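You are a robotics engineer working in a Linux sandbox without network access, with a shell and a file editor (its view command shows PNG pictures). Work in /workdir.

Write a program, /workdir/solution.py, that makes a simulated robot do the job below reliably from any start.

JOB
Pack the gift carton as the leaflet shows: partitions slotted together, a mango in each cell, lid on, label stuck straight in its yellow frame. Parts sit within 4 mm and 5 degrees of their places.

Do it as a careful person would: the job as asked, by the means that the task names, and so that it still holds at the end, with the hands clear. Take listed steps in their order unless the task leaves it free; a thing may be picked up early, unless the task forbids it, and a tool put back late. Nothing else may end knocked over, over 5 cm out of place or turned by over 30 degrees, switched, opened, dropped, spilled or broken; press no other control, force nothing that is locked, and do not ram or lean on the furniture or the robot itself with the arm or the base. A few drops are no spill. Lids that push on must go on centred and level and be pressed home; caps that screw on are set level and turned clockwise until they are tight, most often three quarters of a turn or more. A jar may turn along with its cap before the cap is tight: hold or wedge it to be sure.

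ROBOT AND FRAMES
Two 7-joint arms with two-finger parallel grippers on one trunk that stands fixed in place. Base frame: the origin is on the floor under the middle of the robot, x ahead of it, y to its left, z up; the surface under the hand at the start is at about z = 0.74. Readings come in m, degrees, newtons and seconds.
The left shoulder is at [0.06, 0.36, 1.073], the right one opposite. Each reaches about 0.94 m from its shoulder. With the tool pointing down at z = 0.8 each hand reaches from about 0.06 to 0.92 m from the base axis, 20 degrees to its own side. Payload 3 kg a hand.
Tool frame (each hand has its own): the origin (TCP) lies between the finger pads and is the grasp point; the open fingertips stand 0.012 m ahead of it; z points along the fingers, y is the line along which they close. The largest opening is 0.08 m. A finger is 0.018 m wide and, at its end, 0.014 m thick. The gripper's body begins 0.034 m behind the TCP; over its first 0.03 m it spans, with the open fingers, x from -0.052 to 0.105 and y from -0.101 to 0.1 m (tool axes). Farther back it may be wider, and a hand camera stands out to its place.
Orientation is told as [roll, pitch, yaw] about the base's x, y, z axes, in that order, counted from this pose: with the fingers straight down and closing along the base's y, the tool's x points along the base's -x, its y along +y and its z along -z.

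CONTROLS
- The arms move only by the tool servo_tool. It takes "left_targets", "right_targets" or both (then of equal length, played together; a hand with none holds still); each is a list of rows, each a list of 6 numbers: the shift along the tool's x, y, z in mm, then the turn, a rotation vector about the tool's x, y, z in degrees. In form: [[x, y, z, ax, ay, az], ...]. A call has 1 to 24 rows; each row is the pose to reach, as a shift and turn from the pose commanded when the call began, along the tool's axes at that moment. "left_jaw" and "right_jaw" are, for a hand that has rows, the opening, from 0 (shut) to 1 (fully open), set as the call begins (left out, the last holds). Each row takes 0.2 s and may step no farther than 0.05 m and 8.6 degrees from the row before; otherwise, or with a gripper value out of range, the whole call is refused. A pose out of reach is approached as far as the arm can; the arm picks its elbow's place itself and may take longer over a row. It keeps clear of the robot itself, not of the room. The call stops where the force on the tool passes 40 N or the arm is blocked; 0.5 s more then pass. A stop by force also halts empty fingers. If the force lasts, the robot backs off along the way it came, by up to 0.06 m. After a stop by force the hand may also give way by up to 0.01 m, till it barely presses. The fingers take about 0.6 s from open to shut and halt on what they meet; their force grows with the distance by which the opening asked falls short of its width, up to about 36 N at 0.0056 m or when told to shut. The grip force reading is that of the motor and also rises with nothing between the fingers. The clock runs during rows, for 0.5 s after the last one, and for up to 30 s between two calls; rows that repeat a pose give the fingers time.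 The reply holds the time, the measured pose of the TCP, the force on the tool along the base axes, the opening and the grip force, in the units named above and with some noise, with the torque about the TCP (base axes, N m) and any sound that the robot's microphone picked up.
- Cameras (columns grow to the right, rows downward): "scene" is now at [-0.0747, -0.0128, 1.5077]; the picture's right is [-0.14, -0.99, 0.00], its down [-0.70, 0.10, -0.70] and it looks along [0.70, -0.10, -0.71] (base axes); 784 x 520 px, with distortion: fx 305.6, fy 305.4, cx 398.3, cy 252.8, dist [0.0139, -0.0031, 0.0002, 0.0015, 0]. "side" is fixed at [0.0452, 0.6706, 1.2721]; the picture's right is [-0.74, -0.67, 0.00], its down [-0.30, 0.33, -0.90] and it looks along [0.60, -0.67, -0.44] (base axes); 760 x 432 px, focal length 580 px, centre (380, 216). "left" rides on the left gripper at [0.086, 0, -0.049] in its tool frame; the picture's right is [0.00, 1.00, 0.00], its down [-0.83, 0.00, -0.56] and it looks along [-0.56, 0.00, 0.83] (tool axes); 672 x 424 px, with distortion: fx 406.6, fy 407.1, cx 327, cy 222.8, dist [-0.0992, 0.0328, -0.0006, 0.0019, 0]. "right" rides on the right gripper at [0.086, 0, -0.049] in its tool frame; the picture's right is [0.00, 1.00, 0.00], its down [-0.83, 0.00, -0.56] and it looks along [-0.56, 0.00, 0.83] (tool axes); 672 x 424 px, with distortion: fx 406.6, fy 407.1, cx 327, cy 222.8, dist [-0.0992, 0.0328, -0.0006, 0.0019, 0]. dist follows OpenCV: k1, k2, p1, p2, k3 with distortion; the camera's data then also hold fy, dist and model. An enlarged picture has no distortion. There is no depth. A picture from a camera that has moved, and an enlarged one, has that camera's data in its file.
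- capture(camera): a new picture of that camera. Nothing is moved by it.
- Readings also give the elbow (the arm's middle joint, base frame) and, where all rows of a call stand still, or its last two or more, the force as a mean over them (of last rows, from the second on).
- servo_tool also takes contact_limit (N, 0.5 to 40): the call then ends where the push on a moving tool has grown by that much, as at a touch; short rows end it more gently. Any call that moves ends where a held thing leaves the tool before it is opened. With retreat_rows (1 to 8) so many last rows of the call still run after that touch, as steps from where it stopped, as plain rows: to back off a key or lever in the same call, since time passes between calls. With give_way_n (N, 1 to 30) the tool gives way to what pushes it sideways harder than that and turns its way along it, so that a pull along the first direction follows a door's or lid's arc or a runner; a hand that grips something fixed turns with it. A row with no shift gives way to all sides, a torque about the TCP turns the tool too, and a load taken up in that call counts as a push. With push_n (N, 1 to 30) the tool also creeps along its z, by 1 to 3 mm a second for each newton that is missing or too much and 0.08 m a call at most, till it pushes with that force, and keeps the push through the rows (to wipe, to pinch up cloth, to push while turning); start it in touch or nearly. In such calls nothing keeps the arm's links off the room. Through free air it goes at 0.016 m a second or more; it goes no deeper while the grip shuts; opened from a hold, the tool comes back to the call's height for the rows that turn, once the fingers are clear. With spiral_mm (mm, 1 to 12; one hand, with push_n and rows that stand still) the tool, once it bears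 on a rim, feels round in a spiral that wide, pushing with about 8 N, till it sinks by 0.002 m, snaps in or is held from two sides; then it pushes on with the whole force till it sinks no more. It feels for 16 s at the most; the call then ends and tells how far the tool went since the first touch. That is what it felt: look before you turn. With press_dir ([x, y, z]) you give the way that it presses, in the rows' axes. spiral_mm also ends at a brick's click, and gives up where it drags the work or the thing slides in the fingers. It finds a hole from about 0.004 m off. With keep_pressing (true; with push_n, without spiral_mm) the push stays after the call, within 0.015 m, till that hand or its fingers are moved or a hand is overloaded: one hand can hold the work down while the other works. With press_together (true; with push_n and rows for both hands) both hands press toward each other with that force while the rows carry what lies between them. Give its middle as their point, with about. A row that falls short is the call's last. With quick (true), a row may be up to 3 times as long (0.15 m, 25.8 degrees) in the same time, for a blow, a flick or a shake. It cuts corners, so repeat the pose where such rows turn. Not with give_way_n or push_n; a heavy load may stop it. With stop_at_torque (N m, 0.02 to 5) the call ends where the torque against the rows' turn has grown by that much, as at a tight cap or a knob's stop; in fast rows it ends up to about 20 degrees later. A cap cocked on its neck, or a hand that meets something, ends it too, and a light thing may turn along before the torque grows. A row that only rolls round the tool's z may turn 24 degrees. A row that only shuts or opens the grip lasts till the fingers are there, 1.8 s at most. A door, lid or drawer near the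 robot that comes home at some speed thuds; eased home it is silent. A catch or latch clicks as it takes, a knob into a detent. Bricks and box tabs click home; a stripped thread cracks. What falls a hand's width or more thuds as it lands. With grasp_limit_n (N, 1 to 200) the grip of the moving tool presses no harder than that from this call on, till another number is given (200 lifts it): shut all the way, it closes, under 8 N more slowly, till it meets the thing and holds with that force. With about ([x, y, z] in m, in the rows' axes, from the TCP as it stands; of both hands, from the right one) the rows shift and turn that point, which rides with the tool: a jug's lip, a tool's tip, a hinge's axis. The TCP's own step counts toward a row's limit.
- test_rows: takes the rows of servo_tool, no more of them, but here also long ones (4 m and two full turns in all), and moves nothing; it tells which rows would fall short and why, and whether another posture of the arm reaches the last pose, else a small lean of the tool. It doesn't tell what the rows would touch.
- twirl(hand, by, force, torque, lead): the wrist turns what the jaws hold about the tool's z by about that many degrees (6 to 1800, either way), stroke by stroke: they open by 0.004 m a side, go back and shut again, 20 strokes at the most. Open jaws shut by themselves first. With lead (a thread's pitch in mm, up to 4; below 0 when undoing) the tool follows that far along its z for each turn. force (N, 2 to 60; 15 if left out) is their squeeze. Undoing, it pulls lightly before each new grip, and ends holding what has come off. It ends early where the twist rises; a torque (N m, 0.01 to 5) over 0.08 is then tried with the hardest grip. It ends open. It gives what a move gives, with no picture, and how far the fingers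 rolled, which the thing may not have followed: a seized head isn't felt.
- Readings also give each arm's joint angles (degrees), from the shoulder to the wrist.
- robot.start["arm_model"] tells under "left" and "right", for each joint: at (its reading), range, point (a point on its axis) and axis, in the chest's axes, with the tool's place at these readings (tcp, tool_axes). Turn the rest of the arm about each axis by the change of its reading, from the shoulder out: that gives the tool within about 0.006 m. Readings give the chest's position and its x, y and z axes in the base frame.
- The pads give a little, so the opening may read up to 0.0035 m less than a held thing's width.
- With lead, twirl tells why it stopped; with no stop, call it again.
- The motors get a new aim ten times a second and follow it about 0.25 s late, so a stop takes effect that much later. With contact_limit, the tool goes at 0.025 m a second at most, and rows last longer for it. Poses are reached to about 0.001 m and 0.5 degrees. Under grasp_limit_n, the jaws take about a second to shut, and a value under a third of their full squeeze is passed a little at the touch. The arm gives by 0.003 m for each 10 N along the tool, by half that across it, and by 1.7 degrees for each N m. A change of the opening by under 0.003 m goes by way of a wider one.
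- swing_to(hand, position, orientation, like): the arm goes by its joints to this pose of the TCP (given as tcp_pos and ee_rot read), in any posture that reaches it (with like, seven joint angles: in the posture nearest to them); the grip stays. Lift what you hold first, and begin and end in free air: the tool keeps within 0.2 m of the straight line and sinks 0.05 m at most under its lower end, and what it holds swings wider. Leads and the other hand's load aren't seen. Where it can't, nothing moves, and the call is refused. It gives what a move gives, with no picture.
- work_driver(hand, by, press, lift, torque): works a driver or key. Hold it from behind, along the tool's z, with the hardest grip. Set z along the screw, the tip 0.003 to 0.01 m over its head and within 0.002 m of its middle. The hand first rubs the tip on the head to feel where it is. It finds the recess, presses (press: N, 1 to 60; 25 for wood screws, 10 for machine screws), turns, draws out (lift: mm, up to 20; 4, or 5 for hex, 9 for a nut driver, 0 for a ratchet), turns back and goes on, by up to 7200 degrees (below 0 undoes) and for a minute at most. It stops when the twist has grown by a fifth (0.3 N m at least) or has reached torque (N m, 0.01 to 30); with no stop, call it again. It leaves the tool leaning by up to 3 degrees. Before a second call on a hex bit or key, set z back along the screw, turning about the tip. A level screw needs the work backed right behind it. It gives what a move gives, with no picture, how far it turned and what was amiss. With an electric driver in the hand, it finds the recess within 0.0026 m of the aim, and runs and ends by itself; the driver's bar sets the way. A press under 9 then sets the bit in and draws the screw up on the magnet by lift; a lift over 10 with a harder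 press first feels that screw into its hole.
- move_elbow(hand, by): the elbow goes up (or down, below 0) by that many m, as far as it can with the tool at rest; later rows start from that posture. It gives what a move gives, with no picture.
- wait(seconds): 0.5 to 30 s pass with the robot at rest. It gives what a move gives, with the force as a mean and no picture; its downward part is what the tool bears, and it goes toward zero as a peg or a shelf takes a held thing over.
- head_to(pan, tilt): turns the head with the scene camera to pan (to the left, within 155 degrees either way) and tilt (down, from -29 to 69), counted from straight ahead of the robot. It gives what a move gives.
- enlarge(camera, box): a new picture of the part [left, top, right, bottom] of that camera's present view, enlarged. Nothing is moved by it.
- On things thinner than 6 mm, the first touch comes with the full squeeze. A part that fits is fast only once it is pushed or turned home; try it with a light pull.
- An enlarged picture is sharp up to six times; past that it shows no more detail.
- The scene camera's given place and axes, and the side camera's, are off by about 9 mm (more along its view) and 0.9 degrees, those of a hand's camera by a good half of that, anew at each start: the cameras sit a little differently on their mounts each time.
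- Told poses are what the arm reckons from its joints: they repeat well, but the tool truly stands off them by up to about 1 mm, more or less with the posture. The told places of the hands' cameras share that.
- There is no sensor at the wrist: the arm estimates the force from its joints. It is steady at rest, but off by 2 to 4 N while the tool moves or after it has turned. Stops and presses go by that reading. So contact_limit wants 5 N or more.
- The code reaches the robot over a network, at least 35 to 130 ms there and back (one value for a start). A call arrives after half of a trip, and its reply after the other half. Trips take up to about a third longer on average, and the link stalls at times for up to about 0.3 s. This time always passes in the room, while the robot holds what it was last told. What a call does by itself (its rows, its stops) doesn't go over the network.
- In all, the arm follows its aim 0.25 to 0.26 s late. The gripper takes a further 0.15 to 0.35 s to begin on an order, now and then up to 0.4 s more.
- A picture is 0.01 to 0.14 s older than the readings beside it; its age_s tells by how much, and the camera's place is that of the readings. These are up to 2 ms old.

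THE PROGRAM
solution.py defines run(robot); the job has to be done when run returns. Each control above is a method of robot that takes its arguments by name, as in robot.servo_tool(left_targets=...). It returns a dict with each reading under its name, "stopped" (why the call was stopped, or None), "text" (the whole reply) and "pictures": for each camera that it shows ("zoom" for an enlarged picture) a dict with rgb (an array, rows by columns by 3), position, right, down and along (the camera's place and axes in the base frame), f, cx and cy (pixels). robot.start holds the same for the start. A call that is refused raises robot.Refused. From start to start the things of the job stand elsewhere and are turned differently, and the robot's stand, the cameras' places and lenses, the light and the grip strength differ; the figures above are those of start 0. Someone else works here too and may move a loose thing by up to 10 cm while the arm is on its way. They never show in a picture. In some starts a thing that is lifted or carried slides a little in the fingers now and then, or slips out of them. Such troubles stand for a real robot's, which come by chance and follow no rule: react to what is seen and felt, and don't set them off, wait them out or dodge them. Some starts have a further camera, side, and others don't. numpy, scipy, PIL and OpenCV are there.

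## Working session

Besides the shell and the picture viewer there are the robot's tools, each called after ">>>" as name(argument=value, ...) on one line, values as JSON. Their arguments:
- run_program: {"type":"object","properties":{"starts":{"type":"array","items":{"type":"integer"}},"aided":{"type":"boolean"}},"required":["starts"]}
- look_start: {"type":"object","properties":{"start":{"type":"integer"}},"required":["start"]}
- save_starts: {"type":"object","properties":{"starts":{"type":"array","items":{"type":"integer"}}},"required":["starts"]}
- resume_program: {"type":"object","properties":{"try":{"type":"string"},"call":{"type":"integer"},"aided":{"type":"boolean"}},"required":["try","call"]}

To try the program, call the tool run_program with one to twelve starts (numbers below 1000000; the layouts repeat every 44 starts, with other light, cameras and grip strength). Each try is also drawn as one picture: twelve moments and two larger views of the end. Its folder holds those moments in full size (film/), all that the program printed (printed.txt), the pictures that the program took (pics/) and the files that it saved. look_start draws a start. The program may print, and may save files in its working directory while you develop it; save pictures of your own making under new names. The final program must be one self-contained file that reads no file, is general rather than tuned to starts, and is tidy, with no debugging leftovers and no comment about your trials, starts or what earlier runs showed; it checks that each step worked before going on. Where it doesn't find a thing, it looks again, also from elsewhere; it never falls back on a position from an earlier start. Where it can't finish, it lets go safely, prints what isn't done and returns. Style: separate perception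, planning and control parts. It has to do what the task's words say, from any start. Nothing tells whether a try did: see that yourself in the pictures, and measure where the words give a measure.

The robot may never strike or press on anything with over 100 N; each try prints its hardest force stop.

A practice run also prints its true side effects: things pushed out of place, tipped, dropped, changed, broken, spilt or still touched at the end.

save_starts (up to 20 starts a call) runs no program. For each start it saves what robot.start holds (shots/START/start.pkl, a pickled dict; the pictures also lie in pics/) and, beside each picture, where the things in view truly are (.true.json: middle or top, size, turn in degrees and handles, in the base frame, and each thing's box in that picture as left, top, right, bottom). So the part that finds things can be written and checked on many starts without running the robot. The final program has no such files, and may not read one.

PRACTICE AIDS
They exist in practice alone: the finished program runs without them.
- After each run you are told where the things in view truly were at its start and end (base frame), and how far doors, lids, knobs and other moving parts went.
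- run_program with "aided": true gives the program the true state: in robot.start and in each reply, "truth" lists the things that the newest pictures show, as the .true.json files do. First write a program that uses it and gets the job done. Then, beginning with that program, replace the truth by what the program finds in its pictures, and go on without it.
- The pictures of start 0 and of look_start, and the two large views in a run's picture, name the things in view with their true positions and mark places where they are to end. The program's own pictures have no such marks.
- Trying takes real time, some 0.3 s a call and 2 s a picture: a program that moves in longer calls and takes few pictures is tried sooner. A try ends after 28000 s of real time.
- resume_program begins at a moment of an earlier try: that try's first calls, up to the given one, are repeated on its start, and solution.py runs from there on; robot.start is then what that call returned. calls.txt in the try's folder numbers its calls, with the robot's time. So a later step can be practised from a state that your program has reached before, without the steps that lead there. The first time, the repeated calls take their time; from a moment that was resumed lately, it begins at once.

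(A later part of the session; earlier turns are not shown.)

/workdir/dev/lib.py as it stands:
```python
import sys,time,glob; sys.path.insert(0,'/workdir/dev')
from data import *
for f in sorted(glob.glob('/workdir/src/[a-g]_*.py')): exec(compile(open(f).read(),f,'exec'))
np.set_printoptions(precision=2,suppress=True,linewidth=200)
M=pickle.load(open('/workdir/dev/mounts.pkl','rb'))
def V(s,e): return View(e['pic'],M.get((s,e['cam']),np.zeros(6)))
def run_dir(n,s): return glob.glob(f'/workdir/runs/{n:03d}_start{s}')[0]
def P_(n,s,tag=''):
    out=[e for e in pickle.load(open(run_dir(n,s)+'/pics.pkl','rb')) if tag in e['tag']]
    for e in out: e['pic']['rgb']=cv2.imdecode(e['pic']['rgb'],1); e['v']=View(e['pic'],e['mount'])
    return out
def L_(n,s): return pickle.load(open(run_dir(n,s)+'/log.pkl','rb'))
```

>>> run_program(starts=[121,122,123,124,125,126,127,133,134,136,139,142], aided=true)

```text
start 121: the program ran to its end; ended at 319 s after 253 calls; force stops 0; side effects: none; picture: runs/069_start121/film.png
truly, at the start (base frame, m): two-slot partition middle [0.645, 0.005, 0.774], turned 0.0 degrees; one-slot partition middle [0.645, 0.04, 0.774], turned 0.0 degrees; one-slot partition middle [0.645, 0.075, 0.774], turned 0.0 degrees; gift mango middle [0.535, 0.145, 0.773], turned 2.0 degrees; gift mango middle [0.536, 0.244, 0.773], turned 175.0 degrees; gift mango middle [0.436, 0.01, 0.765], turned 113.0 degrees; gift mango middle [0.653, 0.235, 0.773], turned 1.0 degrees; gift mango middle [0.771, 0.154, 0.773], turned -178.0 degrees; gift mango middle [0.77, 0.235, 0.773], turned -4.0 degrees; carton lid middle [0.589, -0.532, 0.774], turned -96.0 degrees; class label middle [0.797, -0.46, 0.808], turned -90.0 degrees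; gift carton middle [0.645, -0.16, 0.779], turned -90.0 degrees; gift carton board middle [0.645, -0.16, 0.774], turned -90.0 degrees; folded orange t-shirt middle [0.644, 0.457, 0.769], turned -89.0 degrees; folded orange t-shirt middle [0.638, 0.463, 0.75], turned -91.0 degrees; gift carton leaflet middle [0.944, -0.187, 0.873], turned -91.0 degrees
truly, at the end (base frame, m): two-slot partition middle [0.645, 0.005, 0.774], turned 0.0 degrees; one-slot partition middle [0.645, 0.04, 0.774], turned 0.0 degrees; one-slot partition middle [0.645, 0.075, 0.774], turned 0.0 degrees; gift mango middle [0.535, 0.145, 0.773], turned 2.0 degrees; gift mango middle [0.536, 0.244, 0.773], turned 175.0 degrees; gift mango middle [0.436, 0.01, 0.765], turned 113.0 degrees; gift mango middle [0.653, 0.235, 0.773], turned 1.0 degrees; gift mango middle [0.771, 0.154, 0.773], turned -178.0 degrees; gift mango middle [0.77, 0.235, 0.773], turned -4.0 degrees; carton lid middle [0.654, -0.143, 0.81], turned -91.0 degrees; class label middle [0.586, -0.152, 0.813], turned -90.0 degrees; folded orange t-shirt middle [0.644, 0.457, 0.769], turned -89.0 degrees; folded orange t-shirt middle [0.638, 0.463, 0.75], turned -91.0 degrees
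pinch 1 0 [54.2 -0.2  1. ]
(-1.5, -1.8, -0.5) (-2.3, -1.5, 0.0) (-2.2, -1.5, 0.0) (-2.0, -1.5, -0.0) (-2.2, -1.5, -0.0) (-2.2, -1.5, -0.0) L 8.7 None None L 9.1 None None L 9.0 None None L 8.9 None | 1.6 None | 2.1 None The label is 9.8 mm and 0.6 degrees off its place.
label: it is not straight in its frame
The label is 9.6 mm and 0.6 degrees off its place.
label: it is not straight in its frame
The label is 9.8 mm and 0.6 degrees off its place.
label: it is not straight in its frame
The label is 9.8 mm and 0.6 degrees off its place.
label: it is not straight in its frame

start 122: the program ran to its end; ended at 212 s after 146 calls; force stops 0; side effects: none; picture: runs/069_start122/film.png
truly, at the start (base frame, m): two-slot partition middle [0.645, 0.105, 0.774], turned 0.0 degrees; one-slot partition middle [0.645, 0.14, 0.774], turned 0.0 degrees; one-slot partition middle [0.645, 0.175, 0.774], turned 0.0 degrees; gift mango middle [0.535, 0.245, 0.773], turned 2.0 degrees; gift mango middle [0.536, 0.344, 0.773], turned 175.0 degrees; gift mango middle [0.65, 0.252, 0.772], turned -4.0 degrees; gift mango middle [0.653, 0.335, 0.773], turned 1.0 degrees; gift mango middle [0.771, 0.254, 0.773], turned -178.0 degrees; gift mango middle [0.77, 0.335, 0.773], turned -4.0 degrees; carton lid middle [0.564, -0.446, 0.773], turned 22.0 degrees; class label middle [0.797, -0.36, 0.808], turned -90.0 degrees; gift carton middle [0.645, -0.06, 0.779], turned -90.0 degrees; gift carton board middle [0.645, -0.06, 0.774], turned -90.0 degrees; folded orange t-shirt middle [0.644, 0.557, 0.769], turned -89.0 degrees; folded orange t-shirt middle [0.638, 0.563, 0.75], turned -91.0 degrees
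truly, at the end (base frame, m): two-slot partition middle [0.645, 0.105, 0.774], turned 0.0 degrees; one-slot partition middle [0.645, 0.14, 0.774], turned 0.0 degrees; one-slot partition middle [0.645, 0.175, 0.774], turned 0.0 degrees; gift mango middle [0.535, 0.245, 0.773], turned 2.0 degrees; gift mango middle [0.536, 0.344, 0.773], turned 175.0 degrees; gift mango middle [0.65, 0.252, 0.772], turned -4.0 degrees; gift mango middle [0.653, 0.335, 0.773], turned 1.0 degrees; gift mango middle [0.771, 0.254, 0.773], turned -178.0 degrees; gift mango middle [0.77, 0.335, 0.773], turned -4.0 degrees; carton lid middle [0.646, -0.061, 0.81], turned -90.0 degrees; class label middle [0.58, -0.061, 0.813], turned -90.0 degrees; folded orange t-shirt middle [0.644, 0.557, 0.769], turned -89.0 degrees; folded orange t-shirt middle [0.638, 0.563, 0.75], turned -91.0 degrees
pinch 1 0 [55.6  1.5 -0. ]
(0.3, -0.1, -0.5) L 10.8 (-0.1, 0.1, 0.5) | 2.3 (0.2, 0.1, 0.5) | 2.6 (0.2, 0.1, 0.5) The label is 0.7 mm and 0.1 degrees off its place.

start 123: the program ran to its end; ended at 188 s after 134 calls; force stops 0; side effects: none; picture: runs/069_start123/film.png
truly, at the start (base frame, m): two-slot partition middle [0.645, 0.105, 0.774], turned 0.0 degrees; one-slot partition middle [0.645, 0.14, 0.774], turned 0.0 degrees; one-slot partition middle [0.645, 0.175, 0.774], turned 0.0 degrees; gift mango middle [0.535, 0.245, 0.773], turned 2.0 degrees; gift mango middle [0.536, 0.344, 0.773], turned 175.0 degrees; gift mango middle [0.65, 0.252, 0.772], turned -4.0 degrees; gift mango middle [0.653, 0.335, 0.773], turned 1.0 degrees; gift mango middle [0.771, 0.254, 0.773], turned -178.0 degrees; gift mango middle [0.77, 0.335, 0.773], turned -4.0 degrees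; carton lid middle [0.544, -0.424, 0.773], turned 9.0 degrees; class label middle [0.797, -0.36, 0.808], turned -90.0 degrees; gift carton middle [0.645, -0.06, 0.779], turned -90.0 degrees; gift carton board middle [0.645, -0.06, 0.774], turned -90.0 degrees; folded orange t-shirt middle [0.644, 0.557, 0.769], turned -89.0 degrees; folded orange t-shirt middle [0.638, 0.563, 0.75], turned -91.0 degrees; gift carton leaflet middle [0.935, -0.06, 0.873], turned -90.0 degrees
truly, at the end (base frame, m): two-slot partition middle [0.645, 0.105, 0.774], turned 0.0 degrees; one-slot partition middle [0.645, 0.14, 0.774], turned 0.0 degrees; one-slot partition middle [0.645, 0.175, 0.774], turned 0.0 degrees; gift mango middle [0.535, 0.245, 0.773], turned 2.0 degrees; gift mango middle [0.536, 0.344, 0.773], turned 175.0 degrees; gift mango middle [0.65, 0.252, 0.772], turned -4.0 degrees; gift mango middle [0.653, 0.335, 0.773], turned 1.0 degrees; gift mango middle [0.771, 0.254, 0.773], turned -178.0 degrees; gift mango middle [0.77, 0.335, 0.773], turned -4.0 degrees; carton lid middle [0.644, -0.061, 0.81], turned -91.0 degrees; class label middle [0.579, -0.059, 0.813], turned -91.0 degrees; folded orange t-shirt middle [0.644, 0.557, 0.769], turned -89.0 degrees; folded orange t-shirt middle [0.638, 0.563, 0.75], turned -91.0 degrees
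pinch 1 0 [58.   2.3 -0.3]
(0.4, 2.6, 0.5) (-0.1, 1.4, 1.0) L 13.1 (-0.1, 1.4, 1.0) | 2.1 (0.6, 1.4, -0.5) | 2.1 (0.6, 1.4, -0.5) The label is 1.7 mm and 0.1 degrees off its place.

start 124: the program ran to its end; ended at 199 s after 142 calls; force stops 0; side effects: none; picture: runs/069_start124/film.png
truly, at the start (base frame, m): two-slot partition middle [0.645, 0.205, 0.774], turned 0.0 degrees; one-slot partition middle [0.645, 0.24, 0.774], turned 0.0 degrees; one-slot partition middle [0.645, 0.275, 0.774], turned 0.0 degrees; gift mango middle [0.535, 0.345, 0.773], turned 2.0 degrees; gift mango middle [0.536, 0.444, 0.773], turned 175.0 degrees; gift mango middle [0.65, 0.352, 0.772], turned -4.0 degrees; gift mango middle [0.653, 0.435, 0.773], turned 1.0 degrees; gift mango middle [0.771, 0.354, 0.773], turned -178.0 degrees; gift mango middle [0.77, 0.435, 0.773], turned -4.0 degrees; carton lid middle [0.631, -0.346, 0.774], turned -87.0 degrees; class label middle [0.797, -0.26, 0.808], turned -90.0 degrees; gift carton middle [0.645, 0.04, 0.779], turned -90.0 degrees; gift carton board middle [0.645, 0.04, 0.774], turned -90.0 degrees; folded orange t-shirt middle [0.644, 0.657, 0.769], turned -89.0 degrees; folded orange t-shirt middle [0.638, 0.663, 0.75], turned -91.0 degrees
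truly, at the end (base frame, m): two-slot partition middle [0.645, 0.205, 0.774], turned 0.0 degrees; one-slot partition middle [0.645, 0.24, 0.774], turned 0.0 degrees; one-slot partition middle [0.645, 0.275, 0.774], turned 0.0 degrees; gift mango middle [0.535, 0.345, 0.773], turned 2.0 degrees; gift mango middle [0.536, 0.444, 0.773], turned 175.0 degrees; gift mango middle [0.65, 0.352, 0.772], turned -4.0 degrees; gift mango middle [0.653, 0.435, 0.773], turned 1.0 degrees; gift mango middle [0.772, 0.354, 0.773], turned -178.0 degrees; gift mango middle [0.77, 0.435, 0.773], turned -4.0 degrees; carton lid middle [0.647, 0.044, 0.81], turned -91.0 degrees; class label middle [0.58, 0.044, 0.813], turned -91.0 degrees; folded orange t-shirt middle [0.644, 0.657, 0.769], turned -89.0 degrees; folded orange t-shirt middle [0.638, 0.663, 0.75], turned -91.0 degrees
pinch 1 5 [55.4 -0.1  6.7]
(-0.9, 0.4, -1.0) L 9.1 (-1.5, -3.8, -0.5) (-1.0, -4.3, -0.5) (-1.2, -1.1, 2.0) (-0.5, -1.0, -0.5) L 9.1 (-0.4, -0.9, -1.5) | 2.7 (-1.2, -1.0, -0.0) | 3.3 (-0.4, -0.9, -1.5) The label is 1.3 mm and 0.6 degrees off its place.

start 125: the program ran to its end; ended at 190 s after 134 calls; force stops 0; side effects: none; picture: runs/069_start125/film.png
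truly, at the start (base frame, m): two-slot partition middle [0.645, 0.205, 0.774], turned 0.0 degrees; one-slot partition middle [0.645, 0.24, 0.774], turned 0.0 degrees; one-slot partition middle [0.645, 0.275, 0.774], turned 0.0 degrees; gift mango middle [0.535, 0.345, 0.773], turned 2.0 degrees; gift mango middle [0.536, 0.444, 0.773], turned 175.0 degrees; gift mango middle [0.65, 0.352, 0.772], turned -4.0 degrees; gift mango middle [0.653, 0.435, 0.773], turned 1.0 degrees; gift mango middle [0.771, 0.355, 0.773], turned -178.0 degrees; gift mango middle [0.77, 0.436, 0.773], turned -4.0 degrees; carton lid middle [0.591, -0.316, 0.774], turned -177.0 degrees; class label middle [0.797, -0.26, 0.808], turned -90.0 degrees; gift carton middle [0.645, 0.04, 0.779], turned -90.0 degrees; gift carton board middle [0.645, 0.04, 0.774], turned -90.0 degrees; gift carton leaflet middle [0.947, -0.078, 0.873], turned -90.0 degrees; folded orange t-shirt middle [0.643, 0.658, 0.769], turned -89.0 degrees; folded orange t-shirt middle [0.637, 0.663, 0.75], turned -91.0 degrees
truly, at the end (base frame, m): two-slot partition middle [0.645, 0.205, 0.774], turned 0.0 degrees; one-slot partition middle [0.645, 0.24, 0.774], turned 0.0 degrees; one-slot partition middle [0.645, 0.275, 0.774], turned 0.0 degrees; gift mango middle [0.535, 0.345, 0.773], turned 2.0 degrees; gift mango middle [0.536, 0.444, 0.773], turned 175.0 degrees; gift mango middle [0.65, 0.352, 0.772], turned -4.0 degrees; gift mango middle [0.653, 0.435, 0.773], turned 1.0 degrees; gift mango middle [0.771, 0.355, 0.773], turned -178.0 degrees; gift mango middle [0.77, 0.436, 0.773], turned -4.0 degrees; carton lid middle [0.647, 0.038, 0.81], turned -90.0 degrees; class label middle [0.581, 0.038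, 0.813], turned -89.0 degrees; folded orange t-shirt middle [0.643, 0.658, 0.769], turned -89.0 degrees; folded orange t-shirt middle [0.637, 0.663, 0.75], turned -91.0 degrees
pinch 1 5 [53.5  2.2  5.8]
(1.1, -2.4, -1.0) (0.5, -0.8, -0.5) L 8.9 (0.5, -0.7, 0.5) | 2.2 (0.5, -0.7, 0.5) | 3.1 (0.5, -0.7, 0.5) The label is 0.7 mm and 0.6 degrees off its place.

start 126: the program ran to its end; ended at 189 s after 134 calls; force stops 0; side effects: none; picture: runs/069_start126/film.png
truly, at the start (base frame, m): two-slot partition middle [0.645, 0.105, 0.774], turned 0.0 degrees; one-slot partition middle [0.645, 0.14, 0.774], turned 0.0 degrees; one-slot partition middle [0.645, 0.175, 0.774], turned 0.0 degrees; gift mango middle [0.535, 0.245, 0.773], turned 2.0 degrees; gift mango middle [0.536, 0.344, 0.773], turned 175.0 degrees; gift mango middle [0.65, 0.252, 0.772], turned -4.0 degrees; gift mango middle [0.653, 0.335, 0.773], turned 1.0 degrees; gift mango middle [0.771, 0.254, 0.773], turned -178.0 degrees; gift mango middle [0.77, 0.335, 0.773], turned -4.0 degrees; carton lid middle [0.525, -0.401, 0.774], turned 111.0 degrees; class label middle [0.797, -0.36, 0.808], turned -90.0 degrees; gift carton middle [0.645, -0.06, 0.779], turned -90.0 degrees; gift carton board middle [0.645, -0.06, 0.774], turned -90.0 degrees; folded orange t-shirt middle [0.644, 0.557, 0.769], turned -89.0 degrees; folded orange t-shirt middle [0.638, 0.563, 0.75], turned -91.0 degrees
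truly, at the end (base frame, m): two-slot partition middle [0.645, 0.105, 0.774], turned 0.0 degrees; one-slot partition middle [0.645, 0.14, 0.774], turned 0.0 degrees; one-slot partition middle [0.645, 0.175, 0.774], turned 0.0 degrees; gift mango middle [0.535, 0.245, 0.773], turned 2.0 degrees; gift mango middle [0.536, 0.344, 0.773], turned 175.0 degrees; gift mango middle [0.65, 0.252, 0.772], turned -4.0 degrees; gift mango middle [0.653, 0.335, 0.773], turned 1.0 degrees; gift mango middle [0.771, 0.254, 0.773], turned -178.0 degrees; gift mango middle [0.77, 0.335, 0.773], turned -4.0 degrees; carton lid middle [0.644, -0.06, 0.81], turned -90.0 degrees; class label middle [0.579, -0.06, 0.813], turned -90.0 degrees; folded orange t-shirt middle [0.644, 0.557, 0.769], turned -89.0 degrees; folded orange t-shirt middle [0.638, 0.563, 0.75], turned -91.0 degrees
pinch 1 0 [55.2 -0.5  0.5]
(-1.8, -1.0, 0.5) (0.9, 0.1, -1.0) L 9.4 (0.2, 0.2, -0.0) | 1.4 (0.3, 0.3, -0.0) | 2.3 (0.2, 0.3, 0.0) The label is 0.6 mm and 0.2 degrees off its place.

start 127: the program ran to its end; ended at 196 s after 138 calls; force stops 0; side effects: none; picture: runs/069_start127/film.png
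truly, at the start (base frame, m): two-slot partition middle [0.695, 0.155, 0.774], turned 0.0 degrees; one-slot partition middle [0.695, 0.19, 0.774], turned 0.0 degrees; one-slot partition middle [0.695, 0.225, 0.774], turned 0.0 degrees; gift mango middle [0.585, 0.295, 0.773], turned 2.0 degrees; gift mango middle [0.586, 0.394, 0.773], turned 175.0 degrees; gift mango middle [0.7, 0.302, 0.772], turned -4.0 degrees; gift mango middle [0.703, 0.385, 0.773], turned 1.0 degrees; gift mango middle [0.821, 0.305, 0.773], turned -178.0 degrees; gift mango middle [0.82, 0.386, 0.773], turned -4.0 degrees; carton lid middle [0.617, -0.338, 0.774], turned 144.0 degrees; class label middle [0.847, -0.31, 0.808], turned -90.0 degrees; gift carton middle [0.695, -0.01, 0.779], turned -90.0 degrees; gift carton board middle [0.695, -0.01, 0.774], turned -90.0 degrees; gift carton leaflet middle [0.993, -0.034, 0.873], turned -91.0 degrees; folded orange t-shirt middle [0.693, 0.608, 0.769], turned -89.0 degrees; folded orange t-shirt middle [0.687, 0.613, 0.75], turned -91.0 degrees
truly, at the end (base frame, m): two-slot partition middle [0.695, 0.155, 0.774], turned 0.0 degrees; one-slot partition middle [0.695, 0.19, 0.774], turned 0.0 degrees; one-slot partition middle [0.695, 0.225, 0.774], turned 0.0 degrees; gift mango middle [0.585, 0.295, 0.773], turned 2.0 degrees; gift mango middle [0.586, 0.394, 0.773], turned 175.0 degrees; gift mango middle [0.7, 0.302, 0.772], turned -4.0 degrees; gift mango middle [0.703, 0.385, 0.773], turned 1.0 degrees; gift mango middle [0.821, 0.305, 0.773], turned -178.0 degrees; gift mango middle [0.82, 0.386, 0.773], turned -4.0 degrees; carton lid middle [0.698, -0.007, 0.81], turned -90.0 degrees; class label middle [0.632, -0.007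, 0.813], turned -89.0 degrees; folded orange t-shirt middle [0.693, 0.608, 0.769], turned -89.0 degrees; folded orange t-shirt middle [0.687, 0.613, 0.75], turned -91.0 degrees
pinch 1 13 [57.7 -1.1 13.1]
(-2.1, 0.7, -1.0) (-2.0, 0.2, -0.0) (-2.0, 0.8, 0.0) (-0.6, -0.6, 1.5) L 10.7 (0.0, -0.2, 0.0) | 4.4 (-0.0, -0.2, 0.0) | 3.9 (-0.9, -0.4, 1.5) The label is 0.3 mm and 0.6 degrees off its place.

start 133: the program ran to its end; ended at 205 s after 150 calls; force stops 0; side effects: none; picture: runs/069_start133/film.png
truly, at the start (base frame, m): two-slot partition middle [0.645, 0.105, 0.774], turned 0.0 degrees; one-slot partition middle [0.645, 0.14, 0.774], turned 0.0 degrees; one-slot partition middle [0.645, 0.175, 0.774], turned 0.0 degrees; gift mango middle [0.535, 0.245, 0.773], turned 2.0 degrees; gift mango middle [0.536, 0.344, 0.773], turned 175.0 degrees; gift mango middle [0.65, 0.252, 0.772], turned -4.0 degrees; gift mango middle [0.653, 0.335, 0.773], turned 1.0 degrees; gift mango middle [0.771, 0.254, 0.773], turned -178.0 degrees; gift mango middle [0.77, 0.335, 0.773], turned -4.0 degrees; carton lid middle [0.569, -0.405, 0.774], turned -30.0 degrees; class label middle [0.797, -0.36, 0.808], turned -90.0 degrees; gift carton middle [0.645, -0.06, 0.779], turned -90.0 degrees; gift carton board middle [0.645, -0.06, 0.774], turned -90.0 degrees; gift carton leaflet middle [0.943, -0.06, 0.873], turned -91.0 degrees; folded orange t-shirt middle [0.644, 0.557, 0.769], turned -89.0 degrees; folded orange t-shirt middle [0.638, 0.563, 0.75], turned -91.0 degrees
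truly, at the end (base frame, m): two-slot partition middle [0.645, 0.105, 0.774], turned 0.0 degrees; one-slot partition middle [0.645, 0.14, 0.774], turned 0.0 degrees; one-slot partition middle [0.645, 0.175, 0.774], turned 0.0 degrees; gift mango middle [0.535, 0.245, 0.773], turned 2.0 degrees; gift mango middle [0.536, 0.344, 0.773], turned 175.0 degrees; gift mango middle [0.65, 0.252, 0.772], turned -4.0 degrees; gift mango middle [0.653, 0.335, 0.773], turned 1.0 degrees; gift mango middle [0.772, 0.254, 0.773], turned -179.0 degrees; gift mango middle [0.77, 0.335, 0.773], turned -4.0 degrees; carton lid middle [0.645, -0.059, 0.81], turned -89.0 degrees; class label middle [0.58, -0.058, 0.813], turned -90.0 degrees; folded orange t-shirt middle [0.644, 0.557, 0.769], turned -89.0 degrees; folded orange t-shirt middle [0.638, 0.563, 0.75], turned -91.0 degrees
pinch 1 0 [53.8  1.5  0.4]
(0.2, 1.8, -0.0) (-0.1, 0.1, 0.5) L 8.6 (0.2, 3.0, 0.0) (0.3, 3.0, 0.0) (0.3, 1.4, -0.5) (-0.0, -8.1, -0.5) (-0.6, 1.8, 1.0) (0.8, 2.2, -0.5) (-0.3, 1.8, 0.5) L 7.5 (0.1, 2.1, -1.0) | 1.3 (0.4, 2.1, -1.0) | 2.3 (0.2, 2.6, -1.0) The label is 2.8 mm and 1.2 degrees off its place.

start 134: the program ran to its end; ended at 197 s after 132 calls; force stops 0; side effects: none; picture: runs/069_start134/film.png
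truly, at the start (base frame, m): two-slot partition middle [0.645, 0.105, 0.774], turned 0.0 degrees; one-slot partition middle [0.645, 0.14, 0.774], turned 0.0 degrees; one-slot partition middle [0.645, 0.175, 0.774], turned 0.0 degrees; gift mango middle [0.535, 0.245, 0.773], turned 2.0 degrees; gift mango middle [0.536, 0.344, 0.773], turned 175.0 degrees; gift mango middle [0.65, 0.252, 0.772], turned -4.0 degrees; gift mango middle [0.653, 0.335, 0.773], turned 1.0 degrees; gift mango middle [0.771, 0.254, 0.773], turned -178.0 degrees; gift mango middle [0.77, 0.335, 0.773], turned -4.0 degrees; carton lid middle [0.555, -0.381, 0.774], turned -34.0 degrees; class label middle [0.797, -0.36, 0.808], turned -90.0 degrees; gift carton middle [0.645, -0.06, 0.779], turned -90.0 degrees; gift carton board middle [0.645, -0.06, 0.774], turned -90.0 degrees; gift carton leaflet middle [0.935, -0.06, 0.873], turned -90.0 degrees
truly, at the end (base frame, m): two-slot partition middle [0.645, 0.105, 0.774], turned 0.0 degrees; one-slot partition middle [0.645, 0.14, 0.774], turned 0.0 degrees; one-slot partition middle [0.645, 0.175, 0.774], turned 0.0 degrees; gift mango middle [0.535, 0.245, 0.773], turned 2.0 degrees; gift mango middle [0.536, 0.344, 0.773], turned 175.0 degrees; gift mango middle [0.65, 0.252, 0.772], turned -4.0 degrees; gift mango middle [0.653, 0.335, 0.773], turned 1.0 degrees; gift mango middle [0.771, 0.254, 0.773], turned -178.0 degrees; gift mango middle [0.77, 0.335, 0.773], turned -4.0 degrees; carton lid middle [0.646, -0.058, 0.81], turned -90.0 degrees; class label middle [0.581, -0.059, 0.813], turned -90.0 degrees; folded orange t-shirt middle [0.644, 0.557, 0.769], turned -89.0 degrees; folded orange t-shirt middle [0.638, 0.563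, 0.75], turned -91.0 degrees
pinch 1 0 [55.2  1.7  1.5]
(1.0, -0.7, 0.5) L 8.4 (1.3, -0.8, -0.5) | 2.2 (1.3, -0.8, -0.5) | 2.1 (0.4, -0.9, 1.0) The label is 1.3 mm and 0.1 degrees off its place.

start 136: the program ran to its end; ended at 222 s after 153 calls; force stops 0; side effects: none; picture: runs/069_start136/film.png
truly, at the start (base frame, m): two-slot partition middle [0.645, 0.105, 0.774], turned 0.0 degrees; one-slot partition middle [0.645, 0.14, 0.774], turned 0.0 degrees; one-slot partition middle [0.645, 0.175, 0.774], turned 0.0 degrees; gift mango middle [0.535, 0.245, 0.773], turned 2.0 degrees; gift mango middle [0.536, 0.344, 0.773], turned 175.0 degrees; gift mango middle [0.65, 0.252, 0.772], turned -4.0 degrees; gift mango middle [0.653, 0.335, 0.773], turned 1.0 degrees; gift mango middle [0.771, 0.254, 0.773], turned -178.0 degrees; gift mango middle [0.77, 0.335, 0.773], turned -4.0 degrees; carton lid middle [0.622, -0.453, 0.774], turned 136.0 degrees; class label middle [0.797, -0.36, 0.808], turned -90.0 degrees; gift carton middle [0.645, -0.06, 0.779], turned -90.0 degrees; gift carton board middle [0.645, -0.06, 0.774], turned -90.0 degrees; folded orange t-shirt middle [0.644, 0.557, 0.769], turned -89.0 degrees; folded orange t-shirt middle [0.638, 0.563, 0.75], turned -91.0 degrees
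truly, at the end (base frame, m): two-slot partition middle [0.645, 0.105, 0.774], turned 0.0 degrees; one-slot partition middle [0.645, 0.14, 0.774], turned 0.0 degrees; one-slot partition middle [0.645, 0.175, 0.774], turned 0.0 degrees; gift mango middle [0.535, 0.245, 0.773], turned 2.0 degrees; gift mango middle [0.536, 0.344, 0.773], turned 175.0 degrees; gift mango middle [0.65, 0.252, 0.772], turned -4.0 degrees; gift mango middle [0.653, 0.335, 0.773], turned 1.0 degrees; gift mango middle [0.771, 0.254, 0.773], turned -178.0 degrees; gift mango middle [0.77, 0.335, 0.773], turned -4.0 degrees; carton lid middle [0.647, -0.061, 0.81], turned -90.0 degrees; class label middle [0.58, -0.062, 0.813], turned -90.0 degrees; folded orange t-shirt middle [0.644, 0.557, 0.769], turned -89.0 degrees; folded orange t-shirt middle [0.638, 0.563, 0.75], turned -91.0 degrees
lid: it slipped out of the fingers
pinch 1 0 [53.7  0.1 -0.3]
(-0.7, -1.0, -0.5) (-0.7, -0.8, -1.0) L 8.6 (-1.0, -1.0, -0.0) | 1.8 (-0.7, -1.3, -0.5) | 2.1 (-0.7, -1.3, -0.5) The label is 1.5 mm and 0.0 degrees off its place.

start 139: the program ran to its end; ended at 198 s after 140 calls; force stops 0; side effects: none; picture: runs/069_start139/film.png
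truly, at the start (base frame, m): two-slot partition middle [0.695, 0.155, 0.774], turned 0.0 degrees; one-slot partition middle [0.695, 0.19, 0.774], turned 0.0 degrees; one-slot partition middle [0.695, 0.225, 0.774], turned 0.0 degrees; gift mango middle [0.585, 0.295, 0.773], turned 2.0 degrees; gift mango middle [0.586, 0.394, 0.773], turned 175.0 degrees; gift mango middle [0.7, 0.302, 0.772], turned -4.0 degrees; gift mango middle [0.703, 0.385, 0.773], turned 1.0 degrees; gift mango middle [0.821, 0.305, 0.773], turned -178.0 degrees; gift mango middle [0.82, 0.386, 0.773], turned -4.0 degrees; carton lid middle [0.565, -0.349, 0.773], turned 180.0 degrees; class label middle [0.847, -0.31, 0.808], turned -90.0 degrees; folded orange t-shirt middle [0.693, 0.608, 0.769], turned -89.0 degrees; folded orange t-shirt middle [0.687, 0.613, 0.75], turned -91.0 degrees; gift carton middle [0.695, -0.01, 0.779], turned -90.0 degrees
truly, at the end (base frame, m): two-slot partition middle [0.695, 0.155, 0.774], turned 0.0 degrees; one-slot partition middle [0.695, 0.19, 0.774], turned 0.0 degrees; one-slot partition middle [0.695, 0.225, 0.774], turned 0.0 degrees; gift mango middle [0.585, 0.295, 0.773], turned 2.0 degrees; gift mango middle [0.586, 0.394, 0.773], turned 175.0 degrees; gift mango middle [0.7, 0.302, 0.772], turned -4.0 degrees; gift mango middle [0.703, 0.385, 0.773], turned 1.0 degrees; gift mango middle [0.821, 0.304, 0.773], turned -179.0 degrees; gift mango middle [0.82, 0.386, 0.773], turned -5.0 degrees; carton lid middle [0.698, -0.005, 0.81], turned -91.0 degrees; class label middle [0.631, -0.005, 0.813], turned -92.0 degrees; folded orange t-shirt middle [0.693, 0.608, 0.769], turned -89.0 degrees; folded orange t-shirt middle [0.687,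 0.613, 0.75], turned -91.0 degrees
pinch 1 13 [56.9 -0.1 13.5]
(-0.8, -1.5, 0.0) (-0.8, -1.7, 1.0) (-0.0, -1.9, 0.5) (-0.0, -1.9, 0.5) (0.3, -2.0, -0.0) L 10.2 (-0.2, -1.3, -1.0) | 4.0 (-0.2, -1.3, -1.0) | 4.5 (-1.0, -1.5, 0.5) The label is 1.2 mm and 0.2 degrees off its place.

start 142: the program ran to its end; ended at 187 s after 134 calls; force stops 0; side effects: none; picture: runs/069_start142/film.png
truly, at the start (base frame, m): two-slot partition middle [0.695, 0.055, 0.774], turned 0.0 degrees; one-slot partition middle [0.695, 0.09, 0.774], turned 0.0 degrees; one-slot partition middle [0.695, 0.125, 0.774], turned 0.0 degrees; gift mango middle [0.585, 0.195, 0.773], turned 2.0 degrees; gift mango middle [0.586, 0.294, 0.773], turned 175.0 degrees; gift mango middle [0.7, 0.202, 0.772], turned -4.0 degrees; gift mango middle [0.703, 0.285, 0.773], turned 1.0 degrees; gift mango middle [0.821, 0.204, 0.773], turned -178.0 degrees; gift mango middle [0.82, 0.285, 0.773], turned -4.0 degrees; carton lid middle [0.636, -0.444, 0.774], turned -100.0 degrees; class label middle [0.847, -0.41, 0.808], turned -90.0 degrees; gift carton middle [0.695, -0.11, 0.779], turned -90.0 degrees; gift carton board middle [0.695, -0.11, 0.774], turned -90.0 degrees; folded orange t-shirt middle [0.694, 0.507, 0.769], turned -89.0 degrees; folded orange t-shirt middle [0.688, 0.513, 0.75], turned -91.0 degrees
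truly, at the end (base frame, m): two-slot partition middle [0.695, 0.055, 0.774], turned 0.0 degrees; one-slot partition middle [0.695, 0.09, 0.774], turned 0.0 degrees; one-slot partition middle [0.695, 0.125, 0.774], turned 0.0 degrees; gift mango middle [0.585, 0.195, 0.773], turned 2.0 degrees; gift mango middle [0.586, 0.294, 0.773], turned 175.0 degrees; gift mango middle [0.7, 0.202, 0.772], turned -4.0 degrees; gift mango middle [0.703, 0.285, 0.773], turned 1.0 degrees; gift mango middle [0.821, 0.204, 0.773], turned -178.0 degrees; gift mango middle [0.82, 0.285, 0.773], turned -4.0 degrees; carton lid middle [0.697, -0.108, 0.81], turned -90.0 degrees; class label middle [0.632, -0.108, 0.813], turned -91.0 degrees; folded orange t-shirt middle [0.694, 0.507, 0.769], turned -89.0 degrees; folded orange t-shirt middle [0.688, 0.513, 0.75], turned -91.0 degrees
pinch 1 6 [55.2  1.3  6.4]
(-0.6, -2.1, 1.5) (0.8, -1.1, -0.5) L 9.9 (0.8, -0.8, -0.5) | 3.6 (1.1, -0.9, -1.0) | 3.1 (0.5, -1.0, 0.0) The label is 1.4 mm and 0.8 degrees off its place.
```

```bash
cd /workdir/dev; cat lt.py; python lt.py 69 121,133 lay_label | cut -c1-170; grep -n "def locate_landed_label" -A42 ../src/e_lid.py; grep -n "def follow_closed_lid" -A22 ../src/e_lid.py
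```

```text
from lib import *
n=int(sys.argv[1])
for s in map(int,sys.argv[2].split(',')):
    L=L_(n,s); print(s); c0=None; last=None
    for i,(tag,r) in enumerate(L):
        if not any(k in tag for k in sys.argv[3].split(',')) or 'look' in tag or 't' not in r or 'truth' not in r or r['right_tcp_pos'][2]>.9: continue
        lab=[t for t in r['truth'] if 'label' in t['name']][0]; lid=[t for t in r['truth'] if 'lid' in t['name']][0]
        c=np.array(lid['centre'])+turn(UP*(lid['yaw']+90))@[-.066,0,.003]; c0=c if c0 is None else c0
        print(' ',i,tag[-9:],'tcp',((np.array(r['right_tcp_pos'])-c)*1000-[0,0,12]).round(1),round(r['right_gripper_width']*1000),np.round(r['right_ft_force']).astype(int),'lab',((np.array(lab['centre'])-c)[:2]*1000).round().astype(int),round(lab['foot_top_z'][0]*1000-813),round(lab['foot_top_z'][1]*1000-813),'t',lab['tilt'],round(lab['yaw']-lid['yaw']),'lid',((c-c0)*1000).round().astype(int),lid['tilt'])
121
  85 settle/go tcp [-1.2 -8.8 57.4] 0 [-2  7  2] lab [ -2 -23] 7 72 t 67 1 lid [0 0 0] 0
  86 settle/go tcp [-1.6 -7.6 57.6] 0 [0 5 1] lab [ -3 -22] 7 72 t 67 1 lid [0 0 0] 0
  87 lay_label tcp [-0.4 11.3  9.8] 0 [-1  5 -1] lab [ -2 -13] 0 26 t 4 0 lid [-1  0  1] 0
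  89 eer_label tcp [-1.  11.7 12.1] 0 [-3  4  2] lab [ -3 -12] 0 27 t 7 0 lid [1 1 0] 0
  91 eer_label tcp [-0.5 11.6  9.9] 0 [-2  5  2] lab [ -2 -13] 0 26 t 4 0 lid [2 2 1] 0
  93 eer_label tcp [-0.7 11.4 11.4] 0 [-2  3 -1] lab [ -2 -13] 0 26 t 5 0 lid [4 4 0] 0
  95 eer_label tcp [-0.6 11.6 11.6] 0 [-3  6  3] lab [ -2 -13] 0 27 t 6 0 lid [6 5 0] 0
  97 eer_label tcp [-0.9 11.2 11.7] 0 [-4  4  2] lab [ -2 -13] 0 27 t 6 0 lid [7 6 0] 0
  99 eer_label tcp [-0.8 11.8 11.5] 0 [-3  2  1] lab [ -2 -13] 0 27 t 6 0 lid [10  7  0] 0
  100 fold/feel tcp [-0.8 11.8  9. ] 0 [1 2 2] lab [ -2 -12] 0 24 t 0 0 lid [10  7  0] 0
  101 ress_fold tcp [-0.7 11.8  8.9] 0 [0 0 1] lab [ -2 -12] 0 24 t 0 0 lid [10  7  0] 0
  102 lo/loosen tcp [0.1 6.5 8.7] 5 [1 3 0] lab [ -2 -18] 0 23 t 0 1 lid [ 9 12  0] 0
  104 abel/shut tcp [-0.   2.5  9.4] 0 [-1  2  2] lab [ -2 -21] 0 24 t 0 1 lid [ 9 16  0] 0
  106 fold/feel tcp [-0.2  2.4  9.3] 0 [-2 -2  1] lab [ -2 -22] 0 24 t 0 1 lid [ 9 16  0] 0
  107 ress_fold tcp [-0.1  2.5  9.2] 0 [-3  0  1] lab [ -2 -21] 0 24 t 0 1 lid [ 9 16  0] 0
  108 lo/loosen tcp [-0.1  2.5  9.1] 5 [-3  0  0] lab [ -2 -20] 0 24 t 0 1 lid [ 9 16  0] 0
  110 abel/shut tcp [-0.1  3.7  9.2] 0 [-1 -1  0] lab [ -2 -21] 0 24 t 0 0 lid [ 9 15  0] 0
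  112 fold/feel tcp [-0.3  3.6  9.2] 0 [-1  1  2] lab [ -2 -21] 0 24 t 0 0 lid [ 9 15  0] 0
  113 ress_fold tcp [0.4 2.6 9.2] 0 [3 2 2] lab [ -2 -21] 0 24 t 0 1 lid [ 9 16  0] 0
  114 lo/loosen tcp [0.2 3.8 9. ] 5 [ 2  2 -2] lab [ -2 -19] 0 24 t 0 0 lid [ 9 15  0] 0
  116 abel/shut tcp [0.2 3.7 9.1] 0 [2 2 1] lab [ -2 -20] 0 24 t 0 0 lid [ 9 15  0] 0
  118 fold/feel tcp [0.1 3.8 9.1] 0 [ 0 -1  0] lab [ -2 -20] 0 24 t 0 0 lid [ 9 15  0] 0
  119 ress_fold tcp [0.8 2.8 9. ] 0 [-3  0 -1] lab [ -2 -21] 0 24 t 0 1 lid [ 8 16  0] 0
  120 lo/loosen tcp [0.  3.9 8.9] 5 [-2  1 -1] lab [ -2 -19] 0 24 t 0 0 lid [ 9 15  0] 0
  122 p_through tcp [-0.2  7.5  6. ] 12 [-2 -2 -2] lab [ -2 -16] 0 22 t 0 0 lid [ 9 15  0] 0
  123 p_through tcp [0.3 9.5 1.6] 17 [0 0 0] lab [ -2 -14] 0 19 t 0 1 lid [ 9 15  0] 0
  125 abel/feel tcp [0.2 9.4 1.5] 17 [-1 -1  1] lab [ -2 -14] 0 19 t 0 1 lid [ 9 15  0] 0
  126 p_through tcp [ 1.  12.1  2.5] 24 [-1 -1 -2] lab [ -2 -11] 0 11 t 0 1 lid [ 8 16  0] 0
  127 p_through tcp [ 0.9 14.7  1.7] 30 [-1 -1 -1] lab [ -2 -10] 0 1 t 0 1 lid [ 8 16  0] 0
  128 p_through tcp [ 0.8 18.1  2.1] 36 [ 0 -2 -2] lab [ -2 -10] 0 1 t 0 1 lid [ 8 16  0] 0
  130 _label/go tcp [ 1.1 19.  32.2] 36 [ 0 -1 -3] lab [ -2 -10] 0 1 t 0 1 lid [ 8 16  0] 0
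133
  85 settle/go tcp [ 2.9 -9.4 56.9] 0 [-1  3 -2] lab [  1 -22] 8 73 t 67 -1 lid [0 0 0] 0
  86 settle/go tcp [ 2.8 -9.3 57.1] 0 [-1  3 -2] lab [  1 -22] 8 73 t 67 -1 lid [0 0 0] 0
  87 lay_label tcp [ 1.6 12.9 12.2] 0 [-2  3 -2] lab [  0 -10] 0 28 t 10 0 lid [ 0 -1  0] 0
  89 eer_label tcp [ 2.9 11.6 10.6] 0 [-2  4 -4] lab [  1 -12] 0 26 t 6 0 lid [ 0 -3  0] 0
  91 fold/feel tcp [ 2.5 11.8  9. ] 0 [ 0 -1  2] lab [  0 -12] 0 25 t 2 0 lid [ 0 -3  0] 0
  92 ress_fold tcp [ 2.7 12.   7.5] 0 [0 0 2] lab [  0 -11] 0 25 t 1 0 lid [ 0 -3  1] 0
  93 lo/loosen tcp [ 2.7 13.2  7.6] 5 [1 0 2] lab [ 0 -8] 1 25 t 0 -1 lid [ 0 -4  1] 0
  95 abel/shut tcp [ 2.7 15.3  8.6] 0 [ 1 -1  3] lab [ 0 -8] 0 25 t 3 -1 lid [ 0 -6  0] 0
  97 eer_label tcp [ 1.9 12.9 11.4] 0 [ 1 -1  1] lab [  0 -11] 0 28 t 9 -1 lid [ 0 -6  0] 0
  99 eer_label tcp [ 2.  13.1 11.6] 0 [1 1 2] lab [  0 -10] 0 28 t 10 -1 lid [ 0 -7  0] 0
  101 eer_label tcp [ 1.6 13.7 10.2] 0 [ 0 -4  1] lab [  0 -10] 0 27 t 7 0 lid [ 0 -2  0] 0
  103 eer_label tcp [ 2.5 14.2 11.6] 0 [ 1 -1  1] lab [ 1 -9] 0 28 t 9 0 lid [ 0 -3  0] 0
  105 eer_label tcp [ 2.4 13.1 11.3] 0 [1 0 1] lab [  1 -10] 0 28 t 9 -1 lid [-1 -4  0] 0
  107 fold/feel tcp [ 2.3 14.1  7.7] 0 [-1 -1  0] lab [  1 -10] 0 24 t 0 -1 lid [-1 -5  0] 0
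  108 ress_fold tcp [ 2.4 14.3  7.5] 0 [ 0 -2  0] lab [ 1 -9] 0 24 t 0 -1 lid [-1 -5  0] 0
  109 lo/loosen tcp [ 2.4 12.2  7.5] 5 [ 0 -1 -1] lab [ 1 -9] 0 24 t 0 -1 lid [-1 -3  0] 0
  111 p_through tcp [ 2.  14.1  4.8] 11 [-1 -2  1] lab [ 0 -7] 0 23 t 0 -1 lid [ 0 -2  0] 0
  112 p_through tcp [ 1.  16.2  1.3] 16 [ 0 -1  1] lab [ 0 -4] 0 21 t 0 -1 lid [ 0 -2  0] 0
  114 abel/feel tcp [ 1.  16.3  1. ] 16 [0 0 0] lab [ 0 -4] 0 21 t 0 -1 lid [ 0 -2  0] 0
  115 p_through tcp [ 1.9 20.   2. ] 24 [ 0 -1  0] lab [ 0 -1] 0 17 t 2 -1 lid [-1 -1  0] 0
  116 p_through tcp [ 2.6 22.3  2.1] 30 [ 0 -1 -2] lab [0 2] 0 5 t 3 -1 lid [-1 -1  0] 0
  117 p_through tcp [ 2.6 25.3  2.3] 36 [-1 -1 -1] lab [0 2] 0 1 t 0 -1 lid [-1 -1  0] 0
  119 _label/go tcp [ 2.5 25.6 32.3] 36 [ 1  2 -2] lab [0 2] 0 1 t 0 -1 lid [-1 -1  0] 0
80:def locate_landed_label(view, lid):
81-    """The pose, relative to its place, of a label whose free end is down on the lid; None if unclear."""
82-    lid, support = fit_pose([view], FRAME.only(FRAME.points[:, 1] < 0), lid, ON_LEVEL, (24, 12, 6, 3))
83-    place = lid.then(Pose.level([FRAME_OFFSET, 0, 0.0005]))
84-    white = np.minimum(view.red, view.rgb[..., BLUE])
85-    ends = [place.then(Pose.level([-0.006, -LABEL_SIZE[1] / 2, 0], yaw)) for yaw in np.arange(-6, 6.1, 0.5)]
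86-    (y, clear), end = max(((step_up(white, end, view, 0.026), end) for end in ends), key=lambda fit: fit[0][1])
87-    side = end.then(Pose.level([0.006 - LABEL_SIZE[0] / 2, y + 0.004, 0], -90))
88-    x, side_clear = step_up(white, side, view, 0.005)
89-    label = end.then(Pose.level([0.006 + x, y + LABEL_SIZE[1] / 2, 0]))
90-    return place.inverse().then(label) if support > 0.4 and min(clear, side_clear) > 2 else None
22:def follow_closed_lid(view, lid):
23-    """The lid on the carton, where it was last seen or wherever its frame fits better; None if it does not show."""
24-    starts = filter(None, (lid, find_lid(view, lid.at, 0.15, CLOSED_Z)))
25-    fits = [fit_pose([view], FRAME, level_at(start, CLOSED_Z), ON_LEVEL, (16, 8, 4, 2)) for start in starts]
26-    lid, support = max(fits, key=lambda fit: fit[1])
27-    return lid if support > 0.5 else None
28-
29-
30-def locate_held_lid(view, lid):
31-    """The lid in the fingers, where it can only have slid or tipped along the pads; None if unclear."""
32-    lid, support = fit_pose([view], FRAME, lid, (0.7, 5, 3, 3, 0.7, 0.5), (25, 12, 6, 3))
33-    return lid if support > 0.5 else None
34-
35-
36-def find_label(view, near, radius, z, outline):
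37-    """Pose of the label lying flat at the height z; None if not seen."""
38-    label, score = find_rectangle(view, ndimage.grey_closing(np.log(view.red + 20), 9), np.subtract(LABEL_SIZE, 0.002),
39-                                  at_height(near, z), radius, np.arange(0, 180, 3), 0.001, 0.3)
40-    ends = [np.median(np.nan_to_num(view.overhead(view.rgb, label.then(Pose.level(X * side * 0.016)),
41-                                                  (0.003, 0.03), 0.001)), (0, 1)) + 1 for side in (1, -1)]
42-    redness = [1 - end[GREEN] / end[RED] for end in ends]
43-    if score < 0.3 or max(redness) < 0.35 or min(redness) > 0.2:
44-        return None
```

```bash
cd /workdir/dev; grep -n "def mirrored" -A6 ../src/*.py; grep -n "locate_landed_label" ../src/*.py; sed -n 1,22p ../src/e_lid.py; sed -n 44,80p ../src/e_lid.py; sed -n 1,30p ../src/a_head.py
```

```text
../src/a_head.py:119:    def mirrored(self, sign):
../src/a_head.py-120-        """With its y reversed if the sign is negative."""
../src/a_head.py-121-        return Pose(self.at, self.axes * [1, np.sign(sign), 1])
../src/a_head.py-122-
../src/a_head.py-123-    def nudged(self, change, pivot=np.zeros(3)):
../src/a_head.py-124-        """Moved by change[:3] (mm) and turned by change[3:] (degrees) about pivot, all in its own frame."""
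../src/a_head.py-125-        axes = turn(change[3:])
../src/e_lid.py:80:def locate_landed_label(view, lid):
../src/h_control.py:659:            if lies_within(locate_landed_label(hand.view(), self.lid.mirrored(pinch.end)), 0.002 + 0.0004 * attempt):
../src/h_control.py:670:            miss = locate_landed_label(hand.view(), self.lid.mirrored(pinch.end))


def find_lid(view, near, radius, z=BOARD_Z + LID_DEPTH):
    """Pose of the middle of the lid's top, by its yellow frame and band; None if not seen."""
    frame, score = find_rectangle(view, ndimage.maximum_filter(np.log(view.red + 20), 2), FRAME_SIZE,
                                  at_height(near, z), radius, np.arange(0, 180, 4), 0.002, 0.25, 1.0)
    lid, support = fit_pose([view], FRAME, frame.then(Pose.level(-FRAME_OFFSET * X)), (10, 10, 15, 4, 4, 5), (6, 3, 2))
    both = [lid, lid.nudged([0, 0, 0, 0, 0, 180], FRAME_OFFSET * X)]
    band = [[0.008 - LID_SIZE[0] / 2, y, 0] for y in np.linspace(-0.11, 0.11, 45) if abs(y) > 0.06]
    lights = [sample(view.red, view.project(lid.point([band]))) for lid in both]
    if score < 0.3 or support < 0.8 or any(np.isnan(light).all() for light in lights):
        return None
    lights = [np.nanmedian(light) for light in lights]
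    return both[np.argmax(lights)] if max(lights) > 1.5 * min(lights) else None


def refine_lid(view, lid):
    lid, support = fit_pose([view], FRAME, lid, (10, 10, 10, 3, 3, 5), (12, 6, 3, 2))
    return lid if support > 0.75 else None


def follow_closed_lid(view, lid):
        return None
    label = label.nudged([0, 0, 0, 0, 0, 180 * np.argmax(redness)])
    label, support = fit_pose([view], outline, label, (5, 5, 0, 0, 0, 3), (10, 5, 2))
    return label if support > 0.6 else None


class Pinch(NamedTuple):
    """How the label sits in the fingers."""
    end: int            # 1 if they hold the tab, -1 if the other end
    free: float         # its length beyond the fingertips
    aside: float        # of the fingers from its middle line
    skew: float         # of the tool about its closing line


def locate_held_label(view, tool, pinch):
    """The planned pinch put right, from a view of the label's white back or its front; None if it does not show."""
    tip = tool.then(Pose.level(UP * FINGERTIP))
    label = tip.then(Pose(np.zeros(3), turn(Y * pinch.skew) @ turn(-X * 90)))
    outline = LABEL.only((LABEL.points[:, 1] < 0.01) | (np.abs(LABEL.points[:, 0]) > 0.013))
    label, support = fit_pose([view], outline._replace(channel=BLUE if pinch.end > 0 else RED),
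                              label.then(Pose.level(Y * (LABEL_SIZE[1] / 2 - pinch.free))),
                              (3, 6, 1, 4, 1, 4), (16, 8, 4, 2))
    aside, along, _ = label.local(tip.at)
    ahead = tip.axes.T @ -label.axes[:, 1]
    pinch = Pinch(pinch.end, along + LABEL_SIZE[1] / 2, -aside, math.degrees(math.atan2(ahead[0], ahead[2])))
    return pinch if support > 0.6 else None


def step_up(image, edge, view, length):
    """Where along the pose's y the image brightens most over the whole length of its x, and by how much."""
    cell, reach = 0.00025, 0.012
    strip = ndimage.grey_opening(np.nan_to_num(view.overhead(image, edge, (length / 2, reach), cell)), (1, 13))
    rise = np.percentile(ndimage.gaussian_filter(strip, (2, 1.5), order=(0, 1)), 20, axis=0)
    return np.argmax(rise) * cell - reach, rise.max()


def locate_landed_label(view, lid):
"""Packs the gift carton: partitions, six mangoes, lid, label.

The file has four parts: the measures of the things, perception (pictures in, poses out),
planning (poses in, tool poses out) and control (the only part that talks to the robot).
Lengths are in metres and angles in degrees unless a name says otherwise.
"""
import copy
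import itertools
import math
from typing import NamedTuple

import cv2
import numpy as np
from scipy import ndimage
from scipy.optimize import least_squares
from scipy.spatial.transform import Rotation

# ======================================================================================
# Measures of the things and of the robot
# ======================================================================================

TABLE_Z = 0.740
BOARD_Z = 0.748

CARTON_SIZE = (0.252, 0.237)    # outer rim; x runs along the two-slot partition
RIM_Z = 0.810
FLOOR_Z = 0.752
CELLS = [(x, y) for x in (0.083, 0.0, -0.083) for y in (-0.058, 0.058)]

TWO_SLOT, ONE_SLOT = 0.244, 0.229    # lengths of the partitions
```

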